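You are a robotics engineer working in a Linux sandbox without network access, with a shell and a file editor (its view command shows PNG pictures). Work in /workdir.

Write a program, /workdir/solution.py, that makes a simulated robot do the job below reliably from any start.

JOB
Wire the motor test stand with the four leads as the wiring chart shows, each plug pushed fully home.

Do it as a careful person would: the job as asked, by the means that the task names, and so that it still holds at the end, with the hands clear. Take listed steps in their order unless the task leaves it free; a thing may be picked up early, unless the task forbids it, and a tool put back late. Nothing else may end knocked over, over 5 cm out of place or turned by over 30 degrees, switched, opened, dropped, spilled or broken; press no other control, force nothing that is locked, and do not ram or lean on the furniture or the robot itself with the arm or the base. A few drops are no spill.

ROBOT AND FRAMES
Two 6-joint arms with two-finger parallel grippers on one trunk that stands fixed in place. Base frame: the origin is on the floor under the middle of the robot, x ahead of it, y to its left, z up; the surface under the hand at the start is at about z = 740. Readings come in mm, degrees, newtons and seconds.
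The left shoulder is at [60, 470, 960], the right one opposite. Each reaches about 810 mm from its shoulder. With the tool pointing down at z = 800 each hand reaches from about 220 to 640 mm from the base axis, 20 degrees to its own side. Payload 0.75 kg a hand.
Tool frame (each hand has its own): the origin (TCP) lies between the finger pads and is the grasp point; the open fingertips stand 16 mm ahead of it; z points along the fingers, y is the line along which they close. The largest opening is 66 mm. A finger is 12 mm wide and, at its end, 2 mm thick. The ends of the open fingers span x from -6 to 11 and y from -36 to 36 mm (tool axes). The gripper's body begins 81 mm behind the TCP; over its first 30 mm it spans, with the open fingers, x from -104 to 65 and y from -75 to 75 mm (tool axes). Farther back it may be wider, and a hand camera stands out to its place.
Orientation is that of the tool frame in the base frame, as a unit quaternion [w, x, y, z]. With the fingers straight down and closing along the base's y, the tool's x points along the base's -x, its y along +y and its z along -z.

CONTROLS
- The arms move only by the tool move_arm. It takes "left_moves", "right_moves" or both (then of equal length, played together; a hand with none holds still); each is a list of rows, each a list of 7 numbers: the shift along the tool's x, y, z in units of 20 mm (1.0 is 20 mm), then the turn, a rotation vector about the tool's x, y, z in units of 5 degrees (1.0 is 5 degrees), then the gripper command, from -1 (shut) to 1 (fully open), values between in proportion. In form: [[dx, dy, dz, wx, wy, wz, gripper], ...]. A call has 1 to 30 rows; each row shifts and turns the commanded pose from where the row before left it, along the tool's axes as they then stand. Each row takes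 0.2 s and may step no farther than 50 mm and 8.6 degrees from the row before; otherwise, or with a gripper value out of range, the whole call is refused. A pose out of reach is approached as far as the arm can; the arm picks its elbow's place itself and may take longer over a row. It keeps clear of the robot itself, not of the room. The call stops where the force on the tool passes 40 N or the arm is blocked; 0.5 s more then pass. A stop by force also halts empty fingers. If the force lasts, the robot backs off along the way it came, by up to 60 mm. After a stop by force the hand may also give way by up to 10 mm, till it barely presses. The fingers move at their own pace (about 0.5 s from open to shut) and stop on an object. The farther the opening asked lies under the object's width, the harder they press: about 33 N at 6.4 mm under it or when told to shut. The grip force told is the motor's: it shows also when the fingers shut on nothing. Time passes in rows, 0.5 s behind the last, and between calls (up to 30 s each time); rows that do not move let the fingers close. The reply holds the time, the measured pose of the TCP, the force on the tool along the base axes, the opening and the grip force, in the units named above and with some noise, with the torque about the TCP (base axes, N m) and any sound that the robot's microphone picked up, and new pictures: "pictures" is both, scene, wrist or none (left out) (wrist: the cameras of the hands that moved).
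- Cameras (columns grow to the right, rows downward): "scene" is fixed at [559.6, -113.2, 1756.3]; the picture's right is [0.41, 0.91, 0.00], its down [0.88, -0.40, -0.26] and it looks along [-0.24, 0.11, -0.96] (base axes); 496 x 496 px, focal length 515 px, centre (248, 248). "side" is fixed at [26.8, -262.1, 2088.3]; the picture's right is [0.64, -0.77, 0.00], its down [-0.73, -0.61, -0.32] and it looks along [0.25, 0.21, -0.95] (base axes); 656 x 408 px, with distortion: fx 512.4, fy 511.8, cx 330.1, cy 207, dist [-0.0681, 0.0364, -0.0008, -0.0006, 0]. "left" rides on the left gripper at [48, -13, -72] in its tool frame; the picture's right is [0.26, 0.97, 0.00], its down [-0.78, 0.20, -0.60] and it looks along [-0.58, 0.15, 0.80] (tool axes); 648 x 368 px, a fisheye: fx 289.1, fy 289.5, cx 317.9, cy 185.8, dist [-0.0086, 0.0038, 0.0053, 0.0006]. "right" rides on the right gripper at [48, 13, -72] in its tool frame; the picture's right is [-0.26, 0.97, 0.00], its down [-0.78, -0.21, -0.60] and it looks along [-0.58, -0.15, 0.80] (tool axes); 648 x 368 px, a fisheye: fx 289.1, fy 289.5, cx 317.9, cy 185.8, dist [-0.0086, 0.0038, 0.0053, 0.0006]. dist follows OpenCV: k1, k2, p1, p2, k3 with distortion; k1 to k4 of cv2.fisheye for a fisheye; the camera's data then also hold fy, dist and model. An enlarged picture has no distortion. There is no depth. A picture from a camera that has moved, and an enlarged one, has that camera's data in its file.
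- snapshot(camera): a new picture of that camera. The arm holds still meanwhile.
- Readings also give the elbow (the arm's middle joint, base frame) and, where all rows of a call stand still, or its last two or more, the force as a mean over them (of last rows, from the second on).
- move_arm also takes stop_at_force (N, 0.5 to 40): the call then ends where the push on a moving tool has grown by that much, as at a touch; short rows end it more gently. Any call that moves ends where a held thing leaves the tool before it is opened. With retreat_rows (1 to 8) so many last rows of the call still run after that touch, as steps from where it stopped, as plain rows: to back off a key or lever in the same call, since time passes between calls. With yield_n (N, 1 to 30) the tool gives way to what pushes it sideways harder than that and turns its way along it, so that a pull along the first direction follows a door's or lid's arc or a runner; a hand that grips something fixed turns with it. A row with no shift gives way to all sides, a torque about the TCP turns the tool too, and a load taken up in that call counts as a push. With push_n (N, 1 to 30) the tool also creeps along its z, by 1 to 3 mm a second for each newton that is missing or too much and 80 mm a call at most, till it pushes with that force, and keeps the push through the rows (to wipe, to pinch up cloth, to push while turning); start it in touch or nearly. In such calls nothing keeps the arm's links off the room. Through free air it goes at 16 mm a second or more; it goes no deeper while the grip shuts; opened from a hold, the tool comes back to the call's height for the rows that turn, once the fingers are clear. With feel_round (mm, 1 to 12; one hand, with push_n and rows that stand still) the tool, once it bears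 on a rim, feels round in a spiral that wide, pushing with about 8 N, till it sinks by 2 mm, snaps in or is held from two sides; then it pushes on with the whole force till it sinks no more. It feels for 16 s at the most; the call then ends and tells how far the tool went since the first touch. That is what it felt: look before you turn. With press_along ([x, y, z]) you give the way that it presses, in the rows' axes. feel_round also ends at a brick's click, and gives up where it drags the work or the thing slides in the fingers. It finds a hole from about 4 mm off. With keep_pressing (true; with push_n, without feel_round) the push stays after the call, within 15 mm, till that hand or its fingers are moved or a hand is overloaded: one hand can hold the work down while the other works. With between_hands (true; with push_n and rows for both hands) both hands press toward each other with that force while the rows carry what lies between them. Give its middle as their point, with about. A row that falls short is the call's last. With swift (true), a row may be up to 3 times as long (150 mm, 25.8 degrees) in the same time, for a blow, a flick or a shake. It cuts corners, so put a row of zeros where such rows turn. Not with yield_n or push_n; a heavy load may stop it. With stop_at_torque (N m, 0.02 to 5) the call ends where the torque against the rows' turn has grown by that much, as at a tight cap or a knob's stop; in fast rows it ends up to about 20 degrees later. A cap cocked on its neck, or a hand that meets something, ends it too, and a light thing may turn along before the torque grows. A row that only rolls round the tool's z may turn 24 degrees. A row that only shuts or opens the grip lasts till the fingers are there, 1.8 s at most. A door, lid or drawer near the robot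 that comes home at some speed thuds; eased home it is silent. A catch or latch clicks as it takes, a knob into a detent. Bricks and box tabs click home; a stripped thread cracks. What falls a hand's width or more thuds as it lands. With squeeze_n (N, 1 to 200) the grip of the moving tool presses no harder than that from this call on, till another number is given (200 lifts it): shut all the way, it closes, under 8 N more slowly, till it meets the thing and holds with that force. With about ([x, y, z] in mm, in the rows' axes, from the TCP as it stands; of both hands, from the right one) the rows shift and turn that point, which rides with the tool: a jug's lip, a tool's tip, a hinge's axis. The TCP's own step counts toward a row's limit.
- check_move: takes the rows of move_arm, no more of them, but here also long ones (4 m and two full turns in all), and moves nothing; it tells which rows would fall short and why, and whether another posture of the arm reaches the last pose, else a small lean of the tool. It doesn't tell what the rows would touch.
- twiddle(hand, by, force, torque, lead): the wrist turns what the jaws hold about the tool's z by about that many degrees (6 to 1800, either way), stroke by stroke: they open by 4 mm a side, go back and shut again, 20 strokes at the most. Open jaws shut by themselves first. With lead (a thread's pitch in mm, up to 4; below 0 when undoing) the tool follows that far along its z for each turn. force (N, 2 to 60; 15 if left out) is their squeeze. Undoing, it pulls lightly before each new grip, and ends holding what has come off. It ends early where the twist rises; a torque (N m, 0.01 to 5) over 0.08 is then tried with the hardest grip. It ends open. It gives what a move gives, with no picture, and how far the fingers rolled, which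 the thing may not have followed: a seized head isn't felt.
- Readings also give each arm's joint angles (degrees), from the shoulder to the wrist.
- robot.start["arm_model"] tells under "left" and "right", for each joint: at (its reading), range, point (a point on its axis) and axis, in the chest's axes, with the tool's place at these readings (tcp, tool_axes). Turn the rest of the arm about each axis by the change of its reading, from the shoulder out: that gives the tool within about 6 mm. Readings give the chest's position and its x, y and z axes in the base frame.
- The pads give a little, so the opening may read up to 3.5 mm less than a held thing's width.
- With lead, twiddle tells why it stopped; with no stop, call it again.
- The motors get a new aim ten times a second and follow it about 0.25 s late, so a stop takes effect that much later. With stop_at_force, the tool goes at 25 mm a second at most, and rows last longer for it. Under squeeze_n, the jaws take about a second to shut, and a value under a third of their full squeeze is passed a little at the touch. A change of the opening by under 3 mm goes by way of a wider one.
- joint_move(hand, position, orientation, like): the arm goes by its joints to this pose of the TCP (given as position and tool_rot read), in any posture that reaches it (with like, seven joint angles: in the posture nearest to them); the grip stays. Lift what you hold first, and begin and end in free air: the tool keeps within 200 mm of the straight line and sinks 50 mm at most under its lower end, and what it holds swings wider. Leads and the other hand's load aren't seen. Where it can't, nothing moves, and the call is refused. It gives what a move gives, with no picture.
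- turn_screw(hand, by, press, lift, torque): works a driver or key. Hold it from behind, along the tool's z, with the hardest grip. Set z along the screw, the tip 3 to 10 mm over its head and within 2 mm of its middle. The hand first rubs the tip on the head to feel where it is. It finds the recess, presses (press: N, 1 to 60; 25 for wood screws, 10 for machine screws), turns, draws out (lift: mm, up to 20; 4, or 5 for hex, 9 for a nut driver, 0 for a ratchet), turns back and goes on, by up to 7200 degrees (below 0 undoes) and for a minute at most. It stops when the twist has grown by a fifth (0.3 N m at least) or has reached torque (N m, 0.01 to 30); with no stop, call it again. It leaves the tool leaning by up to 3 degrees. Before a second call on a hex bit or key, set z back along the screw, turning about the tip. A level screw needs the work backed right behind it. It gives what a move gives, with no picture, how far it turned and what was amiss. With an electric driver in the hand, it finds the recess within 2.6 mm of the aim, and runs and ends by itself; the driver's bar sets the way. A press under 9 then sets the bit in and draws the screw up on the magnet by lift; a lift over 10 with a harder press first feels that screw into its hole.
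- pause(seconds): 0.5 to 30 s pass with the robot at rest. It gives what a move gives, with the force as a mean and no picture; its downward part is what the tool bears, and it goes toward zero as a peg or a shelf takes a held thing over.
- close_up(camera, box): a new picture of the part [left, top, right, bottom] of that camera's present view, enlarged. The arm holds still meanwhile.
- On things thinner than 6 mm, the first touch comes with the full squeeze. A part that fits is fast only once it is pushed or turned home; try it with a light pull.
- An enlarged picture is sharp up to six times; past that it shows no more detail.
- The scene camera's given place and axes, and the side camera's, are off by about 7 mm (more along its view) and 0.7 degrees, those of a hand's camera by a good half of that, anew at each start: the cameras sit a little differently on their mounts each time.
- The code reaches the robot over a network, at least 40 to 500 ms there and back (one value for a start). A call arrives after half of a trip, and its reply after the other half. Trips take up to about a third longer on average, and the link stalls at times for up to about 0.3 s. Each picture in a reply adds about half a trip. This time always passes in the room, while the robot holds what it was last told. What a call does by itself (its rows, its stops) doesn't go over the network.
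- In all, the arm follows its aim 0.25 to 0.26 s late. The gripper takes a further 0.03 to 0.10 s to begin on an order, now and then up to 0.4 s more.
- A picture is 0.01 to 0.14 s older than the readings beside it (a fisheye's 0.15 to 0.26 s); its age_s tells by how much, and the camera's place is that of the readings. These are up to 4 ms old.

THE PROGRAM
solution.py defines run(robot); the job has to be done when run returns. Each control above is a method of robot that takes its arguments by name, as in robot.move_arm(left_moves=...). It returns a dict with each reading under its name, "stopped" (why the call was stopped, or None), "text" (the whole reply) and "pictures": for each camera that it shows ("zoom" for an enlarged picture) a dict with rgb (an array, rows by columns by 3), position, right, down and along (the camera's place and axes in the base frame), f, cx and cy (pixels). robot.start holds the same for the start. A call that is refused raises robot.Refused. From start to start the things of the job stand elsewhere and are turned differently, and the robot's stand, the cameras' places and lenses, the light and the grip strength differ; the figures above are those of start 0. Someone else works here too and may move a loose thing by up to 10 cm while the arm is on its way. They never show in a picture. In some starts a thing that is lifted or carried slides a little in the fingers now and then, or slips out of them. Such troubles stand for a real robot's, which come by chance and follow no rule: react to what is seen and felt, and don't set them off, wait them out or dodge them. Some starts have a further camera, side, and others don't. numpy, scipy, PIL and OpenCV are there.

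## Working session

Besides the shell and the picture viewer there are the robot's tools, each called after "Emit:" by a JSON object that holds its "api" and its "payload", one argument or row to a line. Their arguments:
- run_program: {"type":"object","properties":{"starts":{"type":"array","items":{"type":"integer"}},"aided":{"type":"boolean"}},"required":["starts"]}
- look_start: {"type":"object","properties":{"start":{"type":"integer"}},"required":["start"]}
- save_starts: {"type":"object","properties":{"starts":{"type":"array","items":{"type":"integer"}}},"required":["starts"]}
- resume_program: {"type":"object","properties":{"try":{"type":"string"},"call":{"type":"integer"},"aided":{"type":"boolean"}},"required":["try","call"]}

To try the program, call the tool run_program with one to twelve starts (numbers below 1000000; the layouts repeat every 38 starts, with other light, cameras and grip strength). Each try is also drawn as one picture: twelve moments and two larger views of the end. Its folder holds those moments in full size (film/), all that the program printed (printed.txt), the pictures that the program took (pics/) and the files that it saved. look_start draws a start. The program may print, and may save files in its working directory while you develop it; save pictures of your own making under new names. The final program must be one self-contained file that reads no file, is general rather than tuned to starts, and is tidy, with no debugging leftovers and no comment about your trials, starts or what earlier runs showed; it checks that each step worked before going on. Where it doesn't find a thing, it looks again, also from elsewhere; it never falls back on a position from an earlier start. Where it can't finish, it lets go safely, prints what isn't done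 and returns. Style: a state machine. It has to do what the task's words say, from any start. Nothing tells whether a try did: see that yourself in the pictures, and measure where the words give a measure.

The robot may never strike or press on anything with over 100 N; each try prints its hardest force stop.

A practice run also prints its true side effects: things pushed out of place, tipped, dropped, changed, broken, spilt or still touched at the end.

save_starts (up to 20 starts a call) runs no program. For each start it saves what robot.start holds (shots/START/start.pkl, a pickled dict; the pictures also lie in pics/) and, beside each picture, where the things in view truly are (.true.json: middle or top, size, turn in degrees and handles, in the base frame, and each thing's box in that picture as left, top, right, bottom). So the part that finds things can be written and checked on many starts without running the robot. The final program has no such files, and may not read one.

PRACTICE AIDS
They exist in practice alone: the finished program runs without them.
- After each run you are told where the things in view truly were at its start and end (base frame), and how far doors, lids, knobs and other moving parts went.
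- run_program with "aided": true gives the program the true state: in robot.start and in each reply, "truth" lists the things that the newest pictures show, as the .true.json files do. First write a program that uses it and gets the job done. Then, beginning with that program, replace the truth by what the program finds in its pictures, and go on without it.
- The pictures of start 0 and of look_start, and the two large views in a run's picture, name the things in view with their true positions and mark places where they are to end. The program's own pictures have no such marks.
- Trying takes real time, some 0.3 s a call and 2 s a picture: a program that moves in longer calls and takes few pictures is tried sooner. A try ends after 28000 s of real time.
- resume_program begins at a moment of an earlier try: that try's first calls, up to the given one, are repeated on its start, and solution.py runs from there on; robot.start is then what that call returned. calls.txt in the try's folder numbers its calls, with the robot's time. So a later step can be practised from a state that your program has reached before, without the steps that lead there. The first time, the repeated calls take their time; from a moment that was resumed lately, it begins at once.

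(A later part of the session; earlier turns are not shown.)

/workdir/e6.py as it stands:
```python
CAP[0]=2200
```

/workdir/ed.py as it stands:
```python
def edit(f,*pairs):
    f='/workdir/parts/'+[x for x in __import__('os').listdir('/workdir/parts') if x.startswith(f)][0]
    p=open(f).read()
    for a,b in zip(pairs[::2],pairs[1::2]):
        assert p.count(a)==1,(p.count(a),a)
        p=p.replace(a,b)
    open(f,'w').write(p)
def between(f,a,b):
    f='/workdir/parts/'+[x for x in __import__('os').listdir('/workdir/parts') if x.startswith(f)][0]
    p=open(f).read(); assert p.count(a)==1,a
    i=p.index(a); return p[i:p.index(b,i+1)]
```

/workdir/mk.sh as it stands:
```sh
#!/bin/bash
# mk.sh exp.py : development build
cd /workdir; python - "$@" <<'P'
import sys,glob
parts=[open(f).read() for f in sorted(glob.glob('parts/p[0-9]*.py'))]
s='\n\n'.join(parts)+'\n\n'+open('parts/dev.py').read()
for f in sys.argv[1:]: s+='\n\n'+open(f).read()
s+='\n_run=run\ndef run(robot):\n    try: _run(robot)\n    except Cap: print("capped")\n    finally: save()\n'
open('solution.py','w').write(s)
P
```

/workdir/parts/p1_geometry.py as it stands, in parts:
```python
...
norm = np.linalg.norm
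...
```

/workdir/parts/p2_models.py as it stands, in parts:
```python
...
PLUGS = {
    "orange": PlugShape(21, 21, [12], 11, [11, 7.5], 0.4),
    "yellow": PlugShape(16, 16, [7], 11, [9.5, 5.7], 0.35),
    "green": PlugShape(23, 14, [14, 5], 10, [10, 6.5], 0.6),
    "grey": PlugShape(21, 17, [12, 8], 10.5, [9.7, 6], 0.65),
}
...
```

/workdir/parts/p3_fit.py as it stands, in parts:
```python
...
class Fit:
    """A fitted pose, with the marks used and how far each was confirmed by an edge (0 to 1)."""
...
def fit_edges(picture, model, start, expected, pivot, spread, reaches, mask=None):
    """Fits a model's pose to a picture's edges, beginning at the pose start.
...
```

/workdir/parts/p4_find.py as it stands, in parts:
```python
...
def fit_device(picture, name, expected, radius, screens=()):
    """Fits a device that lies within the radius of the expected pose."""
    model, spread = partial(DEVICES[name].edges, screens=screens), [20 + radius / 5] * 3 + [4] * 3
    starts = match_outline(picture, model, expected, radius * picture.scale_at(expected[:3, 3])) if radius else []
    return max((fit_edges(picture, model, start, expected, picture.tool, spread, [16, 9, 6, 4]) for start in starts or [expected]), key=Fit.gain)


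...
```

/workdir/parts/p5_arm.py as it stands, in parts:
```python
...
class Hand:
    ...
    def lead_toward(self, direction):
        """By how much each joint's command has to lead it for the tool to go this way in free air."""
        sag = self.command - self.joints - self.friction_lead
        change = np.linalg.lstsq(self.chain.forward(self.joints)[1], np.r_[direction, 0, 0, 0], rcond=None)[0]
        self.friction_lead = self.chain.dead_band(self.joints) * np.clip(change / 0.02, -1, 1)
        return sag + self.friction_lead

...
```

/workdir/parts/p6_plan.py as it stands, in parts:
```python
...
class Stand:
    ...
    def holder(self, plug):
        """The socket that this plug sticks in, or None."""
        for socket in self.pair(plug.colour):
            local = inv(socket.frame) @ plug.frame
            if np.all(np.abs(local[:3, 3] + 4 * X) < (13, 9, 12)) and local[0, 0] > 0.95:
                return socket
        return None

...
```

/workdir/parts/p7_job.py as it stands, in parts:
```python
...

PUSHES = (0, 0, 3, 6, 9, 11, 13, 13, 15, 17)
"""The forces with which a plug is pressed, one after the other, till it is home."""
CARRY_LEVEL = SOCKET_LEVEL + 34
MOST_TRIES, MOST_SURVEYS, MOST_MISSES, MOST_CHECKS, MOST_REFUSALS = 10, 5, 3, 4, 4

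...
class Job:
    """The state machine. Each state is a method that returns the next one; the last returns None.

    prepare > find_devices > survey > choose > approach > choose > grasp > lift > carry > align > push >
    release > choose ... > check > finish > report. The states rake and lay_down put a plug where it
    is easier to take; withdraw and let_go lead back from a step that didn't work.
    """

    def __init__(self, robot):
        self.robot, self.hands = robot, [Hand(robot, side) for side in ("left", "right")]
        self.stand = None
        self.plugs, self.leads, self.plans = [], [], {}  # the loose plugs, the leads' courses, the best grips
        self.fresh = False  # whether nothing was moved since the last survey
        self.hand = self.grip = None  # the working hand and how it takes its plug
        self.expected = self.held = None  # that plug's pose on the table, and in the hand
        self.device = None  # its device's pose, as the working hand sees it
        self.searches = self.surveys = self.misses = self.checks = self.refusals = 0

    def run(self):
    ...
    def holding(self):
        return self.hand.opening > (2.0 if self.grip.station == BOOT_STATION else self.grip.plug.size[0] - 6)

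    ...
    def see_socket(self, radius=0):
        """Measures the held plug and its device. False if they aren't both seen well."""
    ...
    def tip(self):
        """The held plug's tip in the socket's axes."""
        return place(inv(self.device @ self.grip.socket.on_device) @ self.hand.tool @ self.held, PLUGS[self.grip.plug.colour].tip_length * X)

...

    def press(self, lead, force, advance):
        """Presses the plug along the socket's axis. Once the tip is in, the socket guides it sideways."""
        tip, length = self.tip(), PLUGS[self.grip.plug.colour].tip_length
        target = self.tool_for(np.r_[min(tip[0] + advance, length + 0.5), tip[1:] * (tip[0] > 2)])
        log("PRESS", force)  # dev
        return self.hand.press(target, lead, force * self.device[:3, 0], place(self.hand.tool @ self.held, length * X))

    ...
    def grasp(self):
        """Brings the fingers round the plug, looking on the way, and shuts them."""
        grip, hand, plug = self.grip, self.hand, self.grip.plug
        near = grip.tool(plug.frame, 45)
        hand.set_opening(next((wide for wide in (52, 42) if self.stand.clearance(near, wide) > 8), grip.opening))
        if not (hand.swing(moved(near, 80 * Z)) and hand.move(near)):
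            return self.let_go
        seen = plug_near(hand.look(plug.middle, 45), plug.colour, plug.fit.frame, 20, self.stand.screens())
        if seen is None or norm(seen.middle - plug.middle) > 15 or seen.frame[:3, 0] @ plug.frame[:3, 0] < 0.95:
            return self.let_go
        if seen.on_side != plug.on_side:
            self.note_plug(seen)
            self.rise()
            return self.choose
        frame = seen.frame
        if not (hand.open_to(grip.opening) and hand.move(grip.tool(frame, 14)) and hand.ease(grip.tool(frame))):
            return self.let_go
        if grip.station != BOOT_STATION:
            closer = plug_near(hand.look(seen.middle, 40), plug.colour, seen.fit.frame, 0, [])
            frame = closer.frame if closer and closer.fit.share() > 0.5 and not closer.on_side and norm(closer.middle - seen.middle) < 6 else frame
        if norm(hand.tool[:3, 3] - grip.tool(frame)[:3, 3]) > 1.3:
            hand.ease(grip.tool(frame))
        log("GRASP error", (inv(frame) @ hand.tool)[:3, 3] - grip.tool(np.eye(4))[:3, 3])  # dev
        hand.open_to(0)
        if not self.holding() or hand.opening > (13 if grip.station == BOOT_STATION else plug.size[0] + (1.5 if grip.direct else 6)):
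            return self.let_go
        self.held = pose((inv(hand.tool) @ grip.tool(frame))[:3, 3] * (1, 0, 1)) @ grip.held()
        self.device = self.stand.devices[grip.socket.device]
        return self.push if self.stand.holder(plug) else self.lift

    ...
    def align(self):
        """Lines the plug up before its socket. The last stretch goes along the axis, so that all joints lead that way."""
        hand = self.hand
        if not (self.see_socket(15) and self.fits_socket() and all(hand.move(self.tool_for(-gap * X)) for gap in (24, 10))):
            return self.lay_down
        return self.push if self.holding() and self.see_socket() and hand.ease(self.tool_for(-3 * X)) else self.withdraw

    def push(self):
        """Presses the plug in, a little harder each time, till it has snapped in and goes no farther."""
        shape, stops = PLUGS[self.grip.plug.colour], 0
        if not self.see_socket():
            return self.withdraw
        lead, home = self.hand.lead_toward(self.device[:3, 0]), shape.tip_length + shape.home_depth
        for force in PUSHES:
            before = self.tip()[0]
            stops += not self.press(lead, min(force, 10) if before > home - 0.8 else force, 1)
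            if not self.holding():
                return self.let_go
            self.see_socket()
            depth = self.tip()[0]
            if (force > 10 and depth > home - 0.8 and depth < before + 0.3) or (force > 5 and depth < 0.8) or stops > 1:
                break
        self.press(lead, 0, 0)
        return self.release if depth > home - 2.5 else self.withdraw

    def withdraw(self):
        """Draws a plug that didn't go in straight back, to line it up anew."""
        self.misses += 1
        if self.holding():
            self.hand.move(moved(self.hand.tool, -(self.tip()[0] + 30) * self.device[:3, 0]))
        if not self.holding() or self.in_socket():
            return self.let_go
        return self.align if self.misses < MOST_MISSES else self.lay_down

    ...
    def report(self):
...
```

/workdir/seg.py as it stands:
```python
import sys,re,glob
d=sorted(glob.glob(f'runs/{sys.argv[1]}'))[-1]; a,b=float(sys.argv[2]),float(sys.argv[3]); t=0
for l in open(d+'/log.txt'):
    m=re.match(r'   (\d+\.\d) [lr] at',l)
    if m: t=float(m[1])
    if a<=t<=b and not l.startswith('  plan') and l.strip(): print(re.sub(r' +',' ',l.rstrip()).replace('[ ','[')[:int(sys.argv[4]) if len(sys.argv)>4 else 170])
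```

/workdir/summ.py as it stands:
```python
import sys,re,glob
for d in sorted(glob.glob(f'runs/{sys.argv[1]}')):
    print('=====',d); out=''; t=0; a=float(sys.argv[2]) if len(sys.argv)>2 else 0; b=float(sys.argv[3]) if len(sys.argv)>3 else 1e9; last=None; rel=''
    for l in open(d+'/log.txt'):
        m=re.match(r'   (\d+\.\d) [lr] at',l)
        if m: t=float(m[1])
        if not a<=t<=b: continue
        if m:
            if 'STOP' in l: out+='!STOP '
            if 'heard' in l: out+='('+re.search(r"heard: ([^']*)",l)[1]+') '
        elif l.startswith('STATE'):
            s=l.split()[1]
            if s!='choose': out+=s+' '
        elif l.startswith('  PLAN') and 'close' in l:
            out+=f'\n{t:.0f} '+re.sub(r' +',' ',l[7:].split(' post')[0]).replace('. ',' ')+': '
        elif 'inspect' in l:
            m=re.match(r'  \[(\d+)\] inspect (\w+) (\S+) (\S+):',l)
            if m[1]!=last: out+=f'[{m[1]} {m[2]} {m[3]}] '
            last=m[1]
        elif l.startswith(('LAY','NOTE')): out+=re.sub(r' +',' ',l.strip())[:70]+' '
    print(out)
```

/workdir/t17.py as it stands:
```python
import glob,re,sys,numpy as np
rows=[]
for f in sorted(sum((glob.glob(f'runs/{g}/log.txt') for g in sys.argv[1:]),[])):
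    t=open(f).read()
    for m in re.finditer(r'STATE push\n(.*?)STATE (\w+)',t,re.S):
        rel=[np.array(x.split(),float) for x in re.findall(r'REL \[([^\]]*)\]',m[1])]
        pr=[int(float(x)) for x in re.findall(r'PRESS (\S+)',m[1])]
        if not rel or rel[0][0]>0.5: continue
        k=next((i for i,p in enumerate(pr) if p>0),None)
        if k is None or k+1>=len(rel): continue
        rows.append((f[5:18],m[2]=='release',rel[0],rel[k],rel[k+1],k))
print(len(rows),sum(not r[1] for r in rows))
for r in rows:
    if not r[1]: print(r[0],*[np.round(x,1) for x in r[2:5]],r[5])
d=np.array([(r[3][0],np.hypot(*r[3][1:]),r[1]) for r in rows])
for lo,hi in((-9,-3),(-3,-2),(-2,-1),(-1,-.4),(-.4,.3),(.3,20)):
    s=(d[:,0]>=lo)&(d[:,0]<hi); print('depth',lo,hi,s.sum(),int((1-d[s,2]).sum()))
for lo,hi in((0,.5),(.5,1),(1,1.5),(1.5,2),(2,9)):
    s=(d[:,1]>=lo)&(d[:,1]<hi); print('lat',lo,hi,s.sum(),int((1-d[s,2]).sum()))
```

View /workdir/v/a.png

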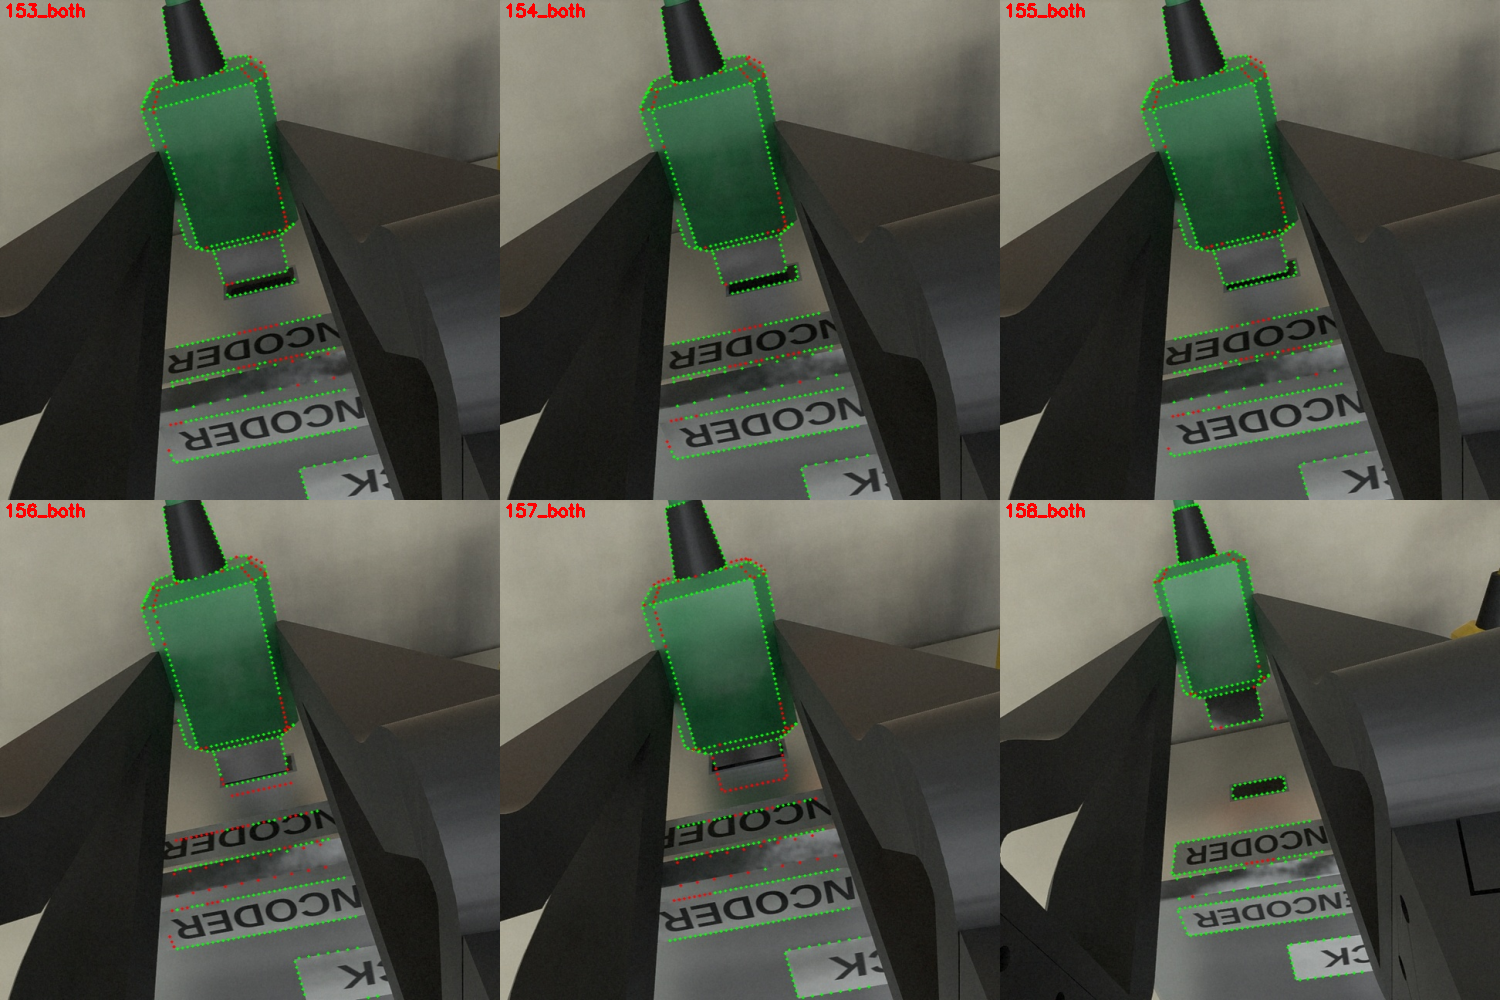

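```bash
cd /workdir && python seg.py 041_start128 655 750 150 | grep -v "both: share" | head -100; python seg.py 041_start113 562 600 150 | head -40
```

```text
 655.0 r at [311. -369.5 1069.4] 8 err [1.2 0.5 0.8] F [7.6 3.8 4. ] w 65.8 g 0.1
 656.5 l at [381. 308.5 940.6] 4 err [-1.7 -2.5 -0.5] F [0.1 -0.4 3.2] w 65.8 g 0.0
 [156] green 1.00: share 0.90 n 164 cost 0.0 [362.5 284.7 743.6] hd 90.5 [-0.3 -0.1]
STATE choose
 PLAN green [363. 268. 744.] -> servo t0f0 left direct st -22 op 37 dep -1.2 roll 0 tilt 20 yaw 0 hind 5.3 cost 7.5 post 0.7 close
STATE grasp
 662.4 l at [363.9 257.9 885.7] 18 err [1.1 0.7 0.9] F [0. 1.2 4.3] w 51.8 g 0.0
 663.8 l at [363.7 256.8 806.4] 4 err [0.9 -0.4 1.6] F [1.9 -1.1 3. ] w 51.8 g 0.0
 [157] green 1.00: share 0.88 n 268 cost 41.4 [358. 289.3 746.4] hd 90.3 [-0. -0.2]
 666.4 l at [363.3 256.6 805.1] 1 err [0.5 -0.6 0.3] F [0.9 -0.4 2.6] w 36.7 g 0.1
 667.5 l at [358.7 261.7 777.4] 2 err [0.5 -0.1 0.8] F [1.7 -0.3 3. ] w 36.7 g 0.1
 669.1 l at [357.2 261.3 762.2] 5 err [-0.9 -0.5 -0.4] F [-0.9 -1. 2.9] w 36.7 g 0.0
 [158] green 1.00: share 0.85 n 311 cost 0.0 [357.7 289.3 747.3] hd 90.5 [0.2 -0. ]
 672.0 l at [357.8 261.4 761.3] 3 err [-0.1 -0.4 -2.2] F [6.4 -7.3 -5.5] w 36.7 g 0.0
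GRASP error [-0.37 0.13 -2.22]
 673.5 l at [356.9 262.1 762.5] 1 err [-1. 0.2 -1. ] F [1.2 -1.1 0.9] w 22.6 g 6.3 STOP stopped in row 1 (left hand): the force on the tool passed its
STATE lift
 675.0 l at [358.2 254.3 821.8] 4 err [1.2 2.3 -2.7] F [1.3 0.5 -6. ] w 21.8 g 31.3
 [159] held: share 0.76 n 200 cost 1.2 [356.5 291.3 807.4] hd 91.8 [1.6 -0.7]
HELD [1.44 -0.27 1.06] [9.45 0.73 0.82]
STATE carry
 680.5 l at [443.9 138.1 821. ] 17 err [0.5 10.1 -4.6] F [-8.3 10.8 1.1] w 21.8 g 31.0
STATE align
REL [-40.36 11.1 30.23] [0.82 0.52 1.32] held [-29.33 0.98 27.03] [1.58 -0.26 1.56]
 683.2 l at [459.1 128.5 791. ] 2 err [-2.1 0.8 -0.1] F [-8.9 11.2 2.7] w 21.8 g 30.9
 684.0 l at [476. 127.1 790.6] 1 err [0.8 -0.7 -0.6] F [-9.2 12.3 2. ] w 21.8 g 30.9
REL [-8.69 -0.53 -0.09] [-0.05 0.13 -0.2 ] held [-29.23 0.93 26.94] [1.52 -0.16 1.55]
 687.0 l at [480.9 125.8 790.4] 4 err [-1.5 -1.8 -0.3] F [-8.7 10.1 1.9] w 21.8 g 31.2
STATE push
REL [-4.4 -2.31 -0.09] [0.11 -0.13 -0.12] held [-29.21 0.92 26.93] [1.5 -0.17 1.54]
PRESS 0
 689.9 l at [481.8 125.3 790.6] 4 err [-0.2 -2.4 -0.3] F [-3.3 3.5 2.1] w 21.8 g 30.5
REL [-3.55 -2.78 0.04] [-0.15 -0.21 -0.05] held [-29.2 0.91 26.93] [1.52 -0.17 1.53]
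PRESS 0
 692.9 l at [481.9 125.1 790.6] 4 err [-1.1 -2.7 -0.3] F [-4.7 5.2 1.6] w 21.8 g 31.2
REL [-3.34 -3.02 0.01] [-0.26 -0.2 0.01] held [-29.21 0.9 26.94] [1.51 -0.17 1.51]
PRESS 3
 695.8 l at [484.6 126.1 791.5] 4 err [1.4 -1.8 0.5] F [-9.6 7.8 2.3] w 21.8 g 31.1
REL [-0.38 -2.27 1.05] [-0.39 -0.29 -0.33] held [-29.18 0.89 26.96] [1.46 -0.08 1.48]
PRESS 6
 698.7 l at [484.9 125.5 791.3] 4 err [-1.1 -2.1 0.5] F [-19.1 12.1 3.8] w 21.8 g 31.1
REL [-0.19 -3.14 0.61] [-0.26 -0.42 -0.42] held [-29.29 0.88 26.95] [1.55 -0.29 1.45]
PRESS 0
 701.7 l at [484.1 123.2 791.1] 4 err [-1.1 -4.8 -0.1] F [-8.8 8.8 1.4] w 21.8 g 30.6
STATE withdraw
 702.8 l at [454.8 119.7 791.9] 2 err [-0.6 -3.2 0.9] F [9.1 -7.6 -5.1] w 21.8 g 30.6 ['heard: pop']
STATE align
REL [-30.69 -8.62 1.66] [-0.89 -0.12 -0.96] held [-29.24 0.88 26.97] [1.48 -0.14 1.42]
 705.4 l at [460.2 127.2 791.8] 1 err [-1.2 -0.4 1.1] F [-8.5 7.7 1.7] w 21.8 g 30.3
 706.3 l at [475.5 128.7 790.4] 1 err [0.1 1.1 -0.4] F [-7.8 8.5 2.9] w 21.8 g 31.0
REL [-9.39 0.84 -0.46] [0.1 -0.03 0.07] held [-29.25 0.87 27.08] [1.53 -0.12 1.37]
 709.2 l at [481.2 126.9 790.3] 4 err [-1.2 -0.9 -0.8] F [-8.6 7.4 1.6] w 21.8 g 30.2
STATE push
REL [-3.69 -0.82 -0.55] [0.13 -0.11 -0.08] held [-29.29 0.87 27.06] [1.54 -0.24 1.37]
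PRESS 0
 712.2 l at [482.9 127.9 790.8] 4 err [0.1 0.3 -0.4] F [-9. 8. 1.1] w 21.8 g 30.5
REL [-1.9 0.06 -0.11] [0.19 -0.13 -0.06] held [-29.3 0.88 27.07] [1.6 -0.24 1.39]
PRESS 0
 715.2 l at [484.2 127.7 791.4] 4 err [-0.2 0. 0.2] F [-9.2 8.8 1.6] w 21.8 g 31.0
REL [-0.54 -0.08 0.76] [0.31 -0.51 -0.1 ] held [-29.47 0.91 27.07] [1.74 -0.59 1.37]
PRESS 3
 718.2 l at [486.7 128.4 791.9] 4 err [1.2 0.8 0.4] F [-12.4 8. 3. ] w 21.8 g 30.7
REL [1.87 0.32 0.17] [-0.01 1.29 -0.21] held [-29.02 0.83 27.51] [1.5 0.82 1.32]
PRESS 6
 721.1 l at [490.8 128.4 792. ] 4 err [3. 0.9 0.9] F [-8.8 1.8 3.2] w 21.8 g 30.4
REL [5.59 0.19 0.68] [-0.09 0.67 -0.39] held [-28.74 0.53 27.59] [1.2 1.47 0.85]
PRESS 9
 724.3 l at [494. 128.4 791.5] 4 err [2.4 0.7 0. ] F [-11. 0.8 1.8] w 21.8 g 30.9 ['heard: snap']
REL [9.57 0.15 0.05] [0.35 0.97 -0.51] held [-28.42 0.53 28.31] [1.23 2.75 0.8 ]
PRESS 11
 727.6 l at [495.6 127.9 791.2] 4 err [0.4 -0.2 0.5] F [-14.3 0.6 5.8] w 21.8 g 31.1
REL [10.52 0.2 0.09] [0.26 0.38 0.13] held [-28.17 0.71 28.29] [1.05 2.94 1.18]
PRESS 10
 731.0 l at [495.6 127.6 790.5] 4 err [-0. -0.5 -0.4] F [-13.7 -1.7 5.5] w 21.8 g 30.7
REL [10.6 0.88 -2.41] [1.77 2.82 0.79] held [-27.38 1.36 29.96] [2.3 5.77 2.04]
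PRESS 0
 734.5 l at [494.6 128. 786.6] 4 err [-0.4 -0.8 -1.8] F [0.3 -3.6 5.5] w 21.8 g 31.0
STATE release
 735.5 l at [496.1 126.1 786.6] 1 err [1.1 -2.7 -1.8] F [2.3 -5.3 0.6] w 37.0 g 0.2
 737.4 l at [486.8 129.3 890.1] 6 err [-2.6 1.7 0.1] F [-0.2 -0.4 -5.9] w 37.0 g 0.1
 738.2 l at [487.1 129.4 891.6] restated err [-2.3 1.8 1.6] F [4.8 -4.7 -0.4] w 37.0 g 0.2
 739.7 l at [511.7 132.7 883.3] 4 err [-1.2 4.4 -10. ] F [-12.4 9.5 -0.4] w 66.0 g 0.0
 [177] inspect green 0.63 0.98: share 0.85 n 260 cost 12.8 [532.9 128.3 775.2] hd -1.8 [0.5 -0.7]
 [177] inspect green 0.63 0.98: share 0.89 n 498 cost 0.0 [533.2 97.9 774.9] hd 0.6 [0.2 0.4]
 742.7 l at [497.4 117.2 930.2] 3 err [-1.6 -0.8 -0.9] F [0.9 0.7 -5.1] w 66.0 g 0.1
 [178] inspect green 0.61 0.96: share 0.89 n 254 cost 11.7 [532.4 129.1 775.5] hd -1.8 [-0.2 -0.5]
 [178] inspect green 0.61 0.96: share 0.93 n 552 cost 0.0 [532.7 98.8 775.2] hd 0.6 [0.1 0.6]
 746.4 l at [501.1 138.4 930.8] 6 err [2. -0.2 -0.3] F [13.1 -11.5 0.2] w 66.0 g 0.0
 [179] inspect green 0.72 0.97: share 0.86 n 263 cost 12.2 [532.7 127.1 775. ] hd -1.8 [-0.1 -0.3]
 [179] inspect green 0.72 0.97: share 0.93 n 534 cost 0.0 [533.2 96.8 774.6] hd 0.7 [0.4 0.4]
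STATE choose
 PLAN green [516. 128. 775.] -> servo t1f0 left direct st -17.0 op 37 dep 4.0 roll 0.0 tilt 20 yaw 0.0 hind 0.0 cost 0.8 post -1.8
STATE approach
 749.5 l at [480. 153.8 968.9] 3 err [0.8 -1.3 1. ] F [11.7 -10.5 1. ] w 66.0 g 0.1
 [180] green 0.97: share 0.88 n 191 cost 0.0 [532.7 126.5 774.6] hd -1.7 [-0.2 -0.7]
STATE choose
 PLAN green [516. 127. 774.] -> servo t1f0 left direct st -17.0 op 37 dep 4.0 roll 0.0 tilt 20 yaw 0.0 hind 0.0 cost 0.8 post -2.8 close
STATE grasp
 562.4 r at [230.3 43.2 936. ] 12 err [-5.2 2. -8. ] F [-5.2 -13.4 -2. ] w 65.7 g 0.0
 [113] orange 0.97: share 0.90 n 189 cost 0.2 [246.7 103.8 751.4] hd 106.3 [-0.1 -0.1]
STATE choose
 PLAN orange [251. 88. 751.] -> servo t1f1 right direct st -26 op 35 dep 1.2 roll 0 tilt 34 yaw 0 hind 0.7 cost 4.3 post -2.0 close
STATE grasp
 567.8 r at [262.2 70.2 890.9] 9 err [5.7 -0.1 2.6] F [0.9 3.1 3.3] w 51.9 g 0.1
 569.7 r at [256.7 70.3 808.4] 4 err [0.2 0. -0. ] F [0.7 -0.6 4.4] w 51.9 g 0.1
 [114] orange 1.00: share 0.89 n 273 cost 0.0 [244.9 101.7 752.1] hd 105.7 [-0.3 0.4]
 573.0 r at [256.5 69.9 807.5] 1 err [0. -0.4 -0.9] F [2.2 3.5 2.3] w 34.8 g 0.0
 574.3 r at [255.8 68.9 780.9] 2 err [1.4 0.8 2.6] F [1.9 1.9 3.8] w 34.8 g 0.0
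 576.4 r at [253.8 68.6 764.1] 6 err [-0.5 0.5 -0.2] F [1.8 2.4 3.7] w 34.8 g 0.0
 [115] orange 0.89: share 0.85 n 277 cost 0.0 [244.6 101.7 752.3] hd 105.7 [-0.3 0.4]
GRASP error [0.26 -0.17 -0.55]
 579.8 r at [253.1 68.2 763.7] 1 err [-1.2 0.1 -0.6] F [2.7 1.1 4. ] w 19.8 g 32.5
STATE lift
 581.5 r at [255.6 59.8 825.6] 4 err [-0.3 1.3 -0.1] F [5.5 11.2 -5.2] w 19.8 g 33.1
 [116] held: share 0.87 n 232 cost 0.0 [246.9 92.9 814.6] hd 105.7 [-0.3 0.3]
HELD [-0.05 0.48 -0.07] [-0.33 -0.03 0.61]
STATE carry
 590.1 r at [443.3 2.6 819.8] 28 err [-0.8 -4.1 -1.3] F [-8.1 -13. 1.7] w 19.8 g 33.1
STATE align
 [117] both: share 0.82 n 179 cost 0.0 [477.9 2.6 808.4] hd 0.3 [-0.8 0.6]
 [117] both: share 0.98 n 60 cost 0.1 [531.8 98.2 776.6] hd 0.1 [-0.1 -0.8]
REL [-42.62 -5.5 32.08] [-0.64 1.33 0.17] held [-22.08 0.2 28.83] [-0.11 0.55 0.41]
STATE lay_down
LAY at [390. 2.6 750.5] 0.282375122323441
 594.8 r at [355. 6.5 778.4] 7 err [-0.5 4. 3.6] F [-2.1 -2.3 3.2] w 19.8 g 32.6
 596.9 r at [358.6 1.7 763.8] 6 err [3.2 -0.8 1. ] F [-3.1 -5.9 6.2] w 19.8 g 32.8
 599.1 r at [358.6 1.8 763.8] 1 err [3.2 -0.7 1. ] F [-0.7 -3.4 0.2] w 34.8 g 0.1
```

View /workdir/runs/041_start128/film.png

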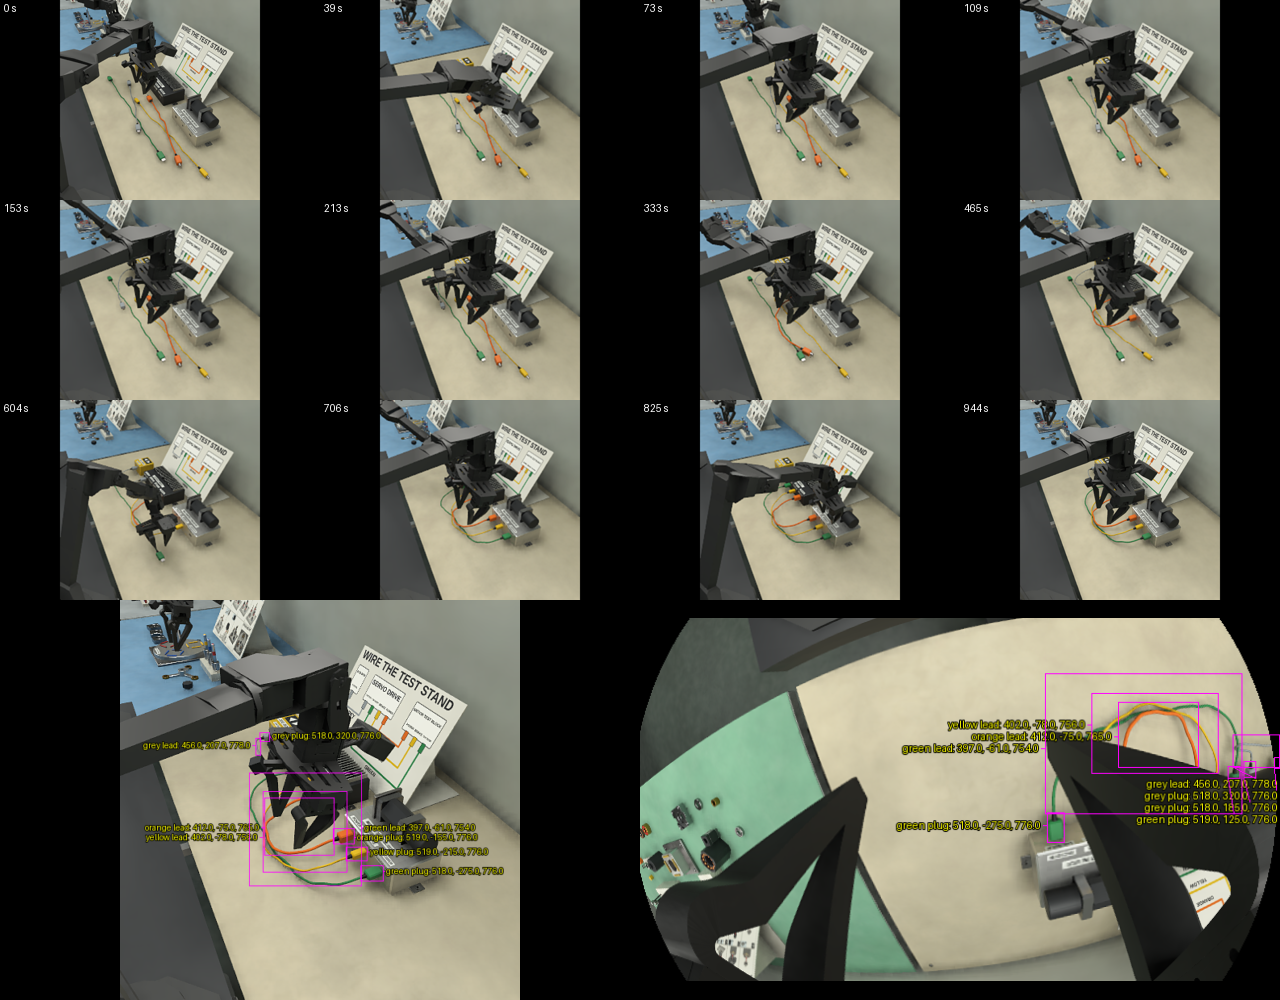

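```bash
cd /workdir && python - <<'E'
from ed import *
edit('p4','''    return max((fit_edges(picture, model, start, expected, picture.tool, spread, [16, 9, 6, 4]) for start in starts or [expected]), key=Fit.gain)
''','''    fits = [fit_edges(picture, model, start, expected, picture.tool, spread, [16, 9, 6, 4]) for start in starts or [expected]]
    return max(fit_edges(picture, model, expected, expected, picture.tool, spread, [6, 4]), *fits, key=Fit.gain)
''')
edit('p7','PUSHES = (0, 0, 3, 6,','PUSHES = (3, 6,',
'''MOST_TRIES, MOST_SURVEYS, MOST_MISSES, MOST_CHECKS, MOST_REFUSALS = 10, 5, 3, 4, 4''',
'''MOST_TRIES, MOST_SURVEYS, MOST_NUDGES, MOST_MISSES, MOST_CHECKS, MOST_REFUSALS = 10, 5, 6, 5, 4, 4''',
'''align > push >
    release > choose ... > check > finish > report. The states rake and lay_down put a plug where it
    is easier to take; withdraw and let_go lead back from a step that didn't work.''',
'''align > feed >
    push > release > choose ... > check > finish > report. The states rake and lay_down put a plug where
    it is easier to take; withdraw and let_go lead back from a step that didn't work.''',
'''        self.device = None  # its device's pose, as the working hand sees it
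''','''        self.device = None  # its device's pose, as the working hand sees it
        self.joint_lead = None  # by how much the command leads the joints on the way into the socket
''',
'def press(self, lead, force, advance):','def press(self, force, advance):',
'return self.hand.press(target, lead, force','return self.hand.press(target, self.joint_lead, force',
'return self.push if self.stand.holder(plug) else self.lift','return self.feed if self.stand.holder(plug) else self.lift',
'return self.push if self.holding() and self.see_socket() and','return self.feed if self.holding() and self.see_socket() and',
between('p7','    def push(self):','    def withdraw'),'''    def feed(self):
        """Nudges the tip up to the socket's mouth without force, correcting its course at each step."""
        if not self.see_socket():
            return self.withdraw
        self.joint_lead = self.hand.lead_toward(self.device[:3, 0])
        for _ in range(MOST_NUDGES):
            self.press(0, max(1, -0.5 * self.tip()[0]))
            self.see_socket()
            depth, aside = self.tip()[0], norm(self.tip()[1:])
            if depth > -0.4 or (depth > -1.2 and aside < 1.2):
                break
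        return self.push if self.holding() and (depth > 0.8 or aside < 2) else self.withdraw

    def push(self):
        """Presses the plug in, a little harder each time, till it has snapped in and goes no farther."""
        shape, stops = PLUGS[self.grip.plug.colour], 0
        home = shape.tip_length + shape.home_depth
        for force in PUSHES:
            before = self.tip()[0]
            stops += not self.press(min(force, 10) if before > home - 0.8 else force, 1)
            if not self.holding():
                return self.let_go
            self.see_socket()
            depth = self.tip()[0]
            if (force > 10 and depth > home - 0.8 and depth < before + 0.3) or (force > 5 and depth < 0.8) or stops > 1:
                break
        self.press(0, 0)
        return self.release if depth > home - 2.5 else self.withdraw

''')
E
./mk.sh e6.py && python -c "import solution"; cat summ2.py; sed -i "s/STATE push/STATE feed/; s/(.\*?)STATE (\\\\w+)/(.*?)STATE (?!push)(\\\\w+)/" t17.py; grep finditer t17.py
```

```text
"""only the plugs whose handling was not the plain sequence"""
import sys,re,subprocess
out=subprocess.run(['python','summ.py',*sys.argv[1:]],capture_output=True,text=True).stdout
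for l in out.split('\n'):
    l=re.sub(r'\[\d+ \w+ -?0\.[0-3]\d\] ','',l)
    if re.search(r': grasp lift carry align push (\(snap\) )?release (NOTE.*)?(approach (survey approach )?|check finish report )$',l) or l.startswith('prepare find_devices survey approach'): continue
    l=re.sub(r'LAY at \[ ?(\d+)\S* +(-?\d+)\S* \S+ ?\] (-?\d+)\S*',r'LAY(\1,\2,\3)',l).replace('grasp lift carry align push','GLCAP').replace(' yaw 0','').replace(' roll 0','')
    l=re.sub(r'(survey ){3,}','survey* ',l)
    if l: print(l[:330])
    for m in re.finditer(r'STATE feed\n(.*?)STATE (?!push)(\w+)',t,re.S):
```

```bash
cd /workdir && sed -i "s/grasp lift carry align push/grasp lift carry align feed push/g" summ2.py && python -c "import solution"
```

```text
(no output)
```

Emit:
{"api": "run_program", "payload": {
  "starts": [113,134,138,141,145,149,154,158]
}}

```text
start 113: the program ran to its end; ended at 832 s after 567 calls; force stops 0; side effects: none; picture: runs/042_start113/film.png
truly, at the start (base frame, mm): orange lead middle [456.0, -39.0, 745.0]; orange plug middle [493.0, 161.0, 750.0], turned -13.0 degrees; orange plug middle [428.0, -240.0, 750.0], turned 174.0 degrees; grey lead middle [432.0, 61.0, 744.0]; grey plug middle [465.0, 240.0, 748.0], turned -11.0 degrees; grey plug middle [384.0, -115.0, 748.0], turned 160.0 degrees; yellow lead middle [402.0, -167.0, 743.0]; yellow plug middle [415.0, 85.0, 748.0], turned -4.0 degrees; yellow plug middle [382.0, -419.0, 748.0], turned 176.0 degrees; green lead middle [243.0, -21.0, 743.0]; green plug middle [245.0, 292.0, 747.0], turned -1.0 degrees; green plug middle [237.0, -333.0, 747.0], turned 179.0 degrees
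truly, at the end (base frame, mm): orange lead middle [412.0, -75.0, 763.0]; orange plug middle [519.0, 5.0, 776.0], turned -91.0 degrees; orange plug middle [519.0, -155.0, 776.0], turned -89.0 degrees; grey lead middle [420.0, 254.0, 763.0]; grey plug middle [518.0, 320.0, 776.0], turned -90.0 degrees; grey plug middle [518.0, 185.0, 776.0], turned -90.0 degrees; yellow lead middle [401.0, -74.0, 756.0]; yellow plug middle [519.0, 65.0, 776.0], turned -90.0 degrees; yellow plug middle [519.0, -215.0, 776.0], turned -89.0 degrees; green lead middle [387.0, -77.0, 755.0]; green plug middle [518.0, 125.0, 776.0], turned -90.0 degrees; green plug middle [518.0, -275.0, 776.0], turned -90.0 degrees
All eight plugs are home.

start 134: the program ran to its end; ended at 841 s after 631 calls; force stops 0; side effects: none; picture: runs/042_start134/film.png
truly, at the start (base frame, mm): orange lead middle [486.0, -181.0, 745.0]; orange plug middle [492.0, 22.0, 750.0], turned -2.0 degrees; orange plug middle [477.0, -383.0, 750.0], turned 178.0 degrees; grey lead middle [468.0, 252.0, 744.0]; grey plug middle [503.0, 431.0, 748.0], turned -11.0 degrees; grey plug middle [435.0, 72.0, 748.0], turned 170.0 degrees; yellow lead middle [447.0, -44.0, 743.0]; yellow plug middle [477.0, 207.0, 748.0], turned -8.0 degrees; yellow plug middle [414.0, -295.0, 748.0], turned 173.0 degrees; green lead middle [325.0, -71.0, 743.0]; green plug middle [352.0, 240.0, 747.0], turned -5.0 degrees; green plug middle [294.0, -382.0, 747.0], turned 175.0 degrees
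truly, at the end (base frame, mm): orange lead middle [412.0, -76.0, 762.0]; orange plug middle [519.0, 5.0, 776.0], turned -90.0 degrees; orange plug middle [519.0, -155.0, 776.0], turned -90.0 degrees; grey lead middle [420.0, 254.0, 762.0]; grey plug middle [518.0, 320.0, 776.0], turned -90.0 degrees; grey plug middle [518.0, 185.0, 776.0], turned -89.0 degrees; yellow lead middle [401.0, -74.0, 756.0]; yellow plug middle [519.0, 65.0, 776.0], turned -90.0 degrees; yellow plug middle [519.0, -215.0, 776.0], turned -89.0 degrees; green lead middle [387.0, -74.0, 754.0]; green plug middle [518.0, 125.0, 776.0], turned -90.0 degrees; green plug middle [518.0, -275.0, 776.0], turned -90.0 degrees
All eight plugs are home.

start 138: the program ran to its end; ended at 677 s after 614 calls; force stops 0; side effects: none; picture: runs/042_start138/film.png
truly, at the start (base frame, mm): orange lead middle [406.0, -104.0, 745.0]; orange plug middle [424.0, 99.0, 750.0], turned -6.0 degrees; orange plug middle [390.0, -306.0, 750.0], turned 177.0 degrees; grey lead middle [444.0, 77.0, 744.0]; grey plug middle [405.0, 255.0, 748.0], turned 12.0 degrees; grey plug middle [477.0, -103.0, 748.0], turned -169.0 degrees; yellow lead middle [307.0, -134.0, 743.0]; yellow plug middle [325.0, 119.0, 748.0], turned -4.0 degrees; yellow plug middle [287.0, -386.0, 748.0], turned 176.0 degrees; green lead middle [354.0, -60.0, 743.0]; green plug middle [337.0, 251.0, 747.0], turned 4.0 degrees; green plug middle [364.0, -372.0, 747.0], turned -172.0 degrees
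truly, at the end (base frame, mm): orange lead middle [412.0, -125.0, 762.0]; orange plug middle [519.0, -45.0, 776.0], turned -90.0 degrees; orange plug middle [519.0, -205.0, 776.0], turned -90.0 degrees; grey lead middle [420.0, 203.0, 762.0]; grey plug middle [518.0, 270.0, 776.0], turned -90.0 degrees; grey plug middle [519.0, 135.0, 776.0], turned -90.0 degrees; yellow lead middle [402.0, -124.0, 756.0]; yellow plug middle [519.0, 15.0, 776.0], turned -90.0 degrees; yellow plug middle [519.0, -265.0, 776.0], turned -90.0 degrees; green lead middle [388.0, -125.0, 754.0]; green plug middle [518.0, 75.0, 776.0], turned -90.0 degrees; green plug middle [518.0, -325.0, 776.0], turned -90.0 degrees
All eight plugs are home.

start 141: the program ran to its end; ended at 871 s after 677 calls; force stops 0; side effects: none; picture: runs/042_start141/film.png
truly, at the start (base frame, mm): orange lead middle [436.0, -122.0, 745.0]; orange plug middle [393.0, 76.0, 750.0], turned 11.0 degrees; orange plug middle [477.0, -321.0, 750.0], turned -168.0 degrees; grey lead middle [388.0, 148.0, 744.0]; grey plug middle [432.0, 325.0, 748.0], turned -13.0 degrees; grey plug middle [351.0, -30.0, 748.0], turned 172.0 degrees; yellow lead middle [255.0, -53.0, 743.0]; yellow plug middle [250.0, 197.0, 748.0], turned 1.0 degrees; yellow plug middle [235.0, -303.0, 748.0], turned 178.0 degrees; green lead middle [260.0, 84.0, 744.0]; green plug middle [299.0, 392.0, 747.0], turned -4.0 degrees; green plug middle [206.0, -221.0, 747.0], turned 175.0 degrees
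truly, at the end (base frame, mm): orange lead middle [362.0, -25.0, 762.0]; orange plug middle [469.0, 55.0, 776.0], turned -90.0 degrees; orange plug middle [469.0, -105.0, 776.0], turned -89.0 degrees; grey lead middle [370.0, 304.0, 763.0]; grey plug middle [468.0, 370.0, 776.0], turned -90.0 degrees; grey plug middle [468.0, 235.0, 776.0], turned -90.0 degrees; yellow lead middle [351.0, -28.0, 756.0]; yellow plug middle [469.0, 115.0, 776.0], turned -90.0 degrees; yellow plug middle [469.0, -165.0, 776.0], turned -90.0 degrees; green lead middle [343.0, -17.0, 755.0]; green plug middle [468.0, 175.0, 776.0], turned -90.0 degrees; green plug middle [469.0, -225.0, 776.0], turned -90.0 degrees
All eight plugs are home.

start 145: the program ran to its end; ended at 720 s after 601 calls; force stops 0; side effects: none; picture: runs/042_start145/film.png
truly, at the start (base frame, mm): orange lead middle [394.0, -64.0, 745.0]; orange plug middle [432.0, 135.0, 750.0], turned -11.0 degrees; orange plug middle [353.0, -263.0, 750.0], turned 169.0 degrees; grey lead middle [314.0, 78.0, 745.0]; grey plug middle [323.0, 260.0, 748.0], turned 1.0 degrees; grey plug middle [288.0, -102.0, 752.0], turned 171.0 degrees; yellow lead middle [333.0, -110.0, 743.0]; yellow plug middle [370.0, 140.0, 748.0], turned -9.0 degrees; yellow plug middle [294.0, -360.0, 748.0], turned 173.0 degrees; green lead middle [302.0, -65.0, 744.0]; green plug middle [275.0, 246.0, 747.0], turned 6.0 degrees; green plug middle [336.0, -376.0, 747.0], turned -174.0 degrees
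truly, at the end (base frame, mm): orange lead middle [362.0, -75.0, 763.0]; orange plug middle [469.0, 5.0, 776.0], turned -90.0 degrees; orange plug middle [469.0, -155.0, 776.0], turned -90.0 degrees; grey lead middle [370.0, 254.0, 763.0]; grey plug middle [468.0, 320.0, 776.0], turned -90.0 degrees; grey plug middle [468.0, 185.0, 776.0], turned -90.0 degrees; yellow lead middle [352.0, -79.0, 757.0]; yellow plug middle [469.0, 65.0, 776.0], turned -90.0 degrees; yellow plug middle [469.0, -215.0, 776.0], turned -90.0 degrees; green lead middle [343.0, -75.0, 754.0]; green plug middle [468.0, 125.0, 776.0], turned -90.0 degrees; green plug middle [468.0, -275.0, 776.0], turned -90.0 degrees
All eight plugs are home.

start 149: the program ran to its end; ended at 907 s after 727 calls; force stops 0; side effects: none; picture: runs/042_start149/film.png
truly, at the start (base frame, mm): orange lead middle [417.0, -175.0, 745.0]; orange plug middle [424.0, 28.0, 750.0], turned -3.0 degrees; orange plug middle [406.0, -378.0, 750.0], turned 177.0 degrees; grey lead middle [315.0, 138.0, 744.0]; grey plug middle [284.0, 317.0, 748.0], turned 7.0 degrees; grey plug middle [351.0, -41.0, 748.0], turned -167.0 degrees; yellow lead middle [340.0, 42.0, 743.0]; yellow plug middle [370.0, 293.0, 748.0], turned -7.0 degrees; yellow plug middle [310.0, -210.0, 748.0], turned 173.0 degrees; green lead middle [240.0, 84.0, 743.0]; green plug middle [268.0, 395.0, 747.0], turned -10.0 degrees; green plug middle [211.0, -227.0, 747.0], turned 174.0 degrees
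truly, at the end (base frame, mm): orange lead middle [362.0, -75.0, 762.0]; orange plug middle [469.0, 5.0, 776.0], turned -90.0 degrees; orange plug middle [469.0, -155.0, 776.0], turned -90.0 degrees; grey lead middle [370.0, 253.0, 762.0]; grey plug middle [468.0, 320.0, 776.0], turned -90.0 degrees; grey plug middle [468.0, 185.0, 776.0], turned -90.0 degrees; yellow lead middle [351.0, -74.0, 756.0]; yellow plug middle [469.0, 65.0, 776.0], turned -90.0 degrees; yellow plug middle [469.0, -215.0, 776.0], turned -90.0 degrees; green lead middle [337.0, -78.0, 755.0]; green plug middle [468.0, 125.0, 776.0], turned -90.0 degrees; green plug middle [468.0, -275.0, 776.0], turned -90.0 degrees
All eight plugs are home.

start 154: the program ran to its end; ended at 682 s after 568 calls; force stops 0; side effects: none; picture: runs/042_start154/film.png
truly, at the start (base frame, mm): orange lead middle [434.0, -102.0, 745.0]; orange plug middle [450.0, 100.0, 750.0], turned -5.0 degrees; orange plug middle [414.0, -304.0, 750.0], turned 175.0 degrees; grey lead middle [371.0, 249.0, 744.0]; grey plug middle [334.0, 427.0, 748.0], turned 11.0 degrees; grey plug middle [407.0, 70.0, 748.0], turned -168.0 degrees; yellow lead middle [327.0, -116.0, 743.0]; yellow plug middle [282.0, 133.0, 748.0], turned 10.0 degrees; yellow plug middle [369.0, -366.0, 748.0], turned -170.0 degrees; green lead middle [264.0, -101.0, 743.0]; green plug middle [249.0, 211.0, 747.0], turned 2.0 degrees; green plug middle [274.0, -413.0, 747.0], turned -178.0 degrees; wiring chart middle [723.0, 41.0, 873.0], turned -91.0 degrees
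truly, at the end (base frame, mm): orange lead middle [362.0, -75.0, 763.0]; orange plug middle [469.0, 5.0, 776.0], turned -90.0 degrees; orange plug middle [469.0, -155.0, 776.0], turned -90.0 degrees; grey lead middle [370.0, 254.0, 763.0]; grey plug middle [468.0, 320.0, 776.0], turned -90.0 degrees; grey plug middle [468.0, 185.0, 776.0], turned -90.0 degrees; yellow lead middle [352.0, -76.0, 756.0]; yellow plug middle [469.0, 65.0, 776.0], turned -90.0 degrees; yellow plug middle [469.0, -215.0, 776.0], turned -90.0 degrees; green lead middle [337.0, -73.0, 755.0]; green plug middle [468.0, 125.0, 776.0], turned -90.0 degrees; green plug middle [469.0, -275.0, 776.0], turned -90.0 degrees
All eight plugs are home.

start 158: the program ran to its end; ended at 741 s after 567 calls; force stops 0; side effects: none; picture: runs/042_start158/film.png
truly, at the start (base frame, mm): orange lead middle [396.0, -78.0, 745.0]; orange plug middle [419.0, 123.0, 750.0], turned -7.0 degrees; orange plug middle [369.0, -280.0, 750.0], turned 173.0 degrees; grey lead middle [428.0, 231.0, 744.0]; grey plug middle [407.0, 412.0, 748.0], turned 6.0 degrees; grey plug middle [446.0, 49.0, 748.0], turned -174.0 degrees; yellow lead middle [286.0, 5.0, 743.0]; yellow plug middle [308.0, 257.0, 748.0], turned -5.0 degrees; yellow plug middle [261.0, -247.0, 748.0], turned 175.0 degrees; green lead middle [332.0, 98.0, 743.0]; green plug middle [329.0, 410.0, 747.0], turned 0.0 degrees; green plug middle [331.0, -215.0, 747.0], turned -180.0 degrees; wiring chart middle [727.0, 78.0, 873.0], turned -89.0 degrees
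truly, at the end (base frame, mm): orange lead middle [362.0, -75.0, 763.0]; orange plug middle [469.0, 5.0, 776.0], turned -90.0 degrees; orange plug middle [469.0, -155.0, 776.0], turned -90.0 degrees; grey lead middle [371.0, 251.0, 759.0]; grey plug middle [468.0, 320.0, 776.0], turned -90.0 degrees; grey plug middle [468.0, 185.0, 776.0], turned -90.0 degrees; yellow lead middle [351.0, -76.0, 756.0]; yellow plug middle [469.0, 65.0, 776.0], turned -90.0 degrees; yellow plug middle [469.0, -215.0, 776.0], turned -90.0 degrees; green lead middle [339.0, -71.0, 754.0]; green plug middle [468.0, 125.0, 776.0], turned -90.0 degrees; green plug middle [468.0, -275.0, 776.0], turned -90.0 degrees
All eight plugs are home.
```

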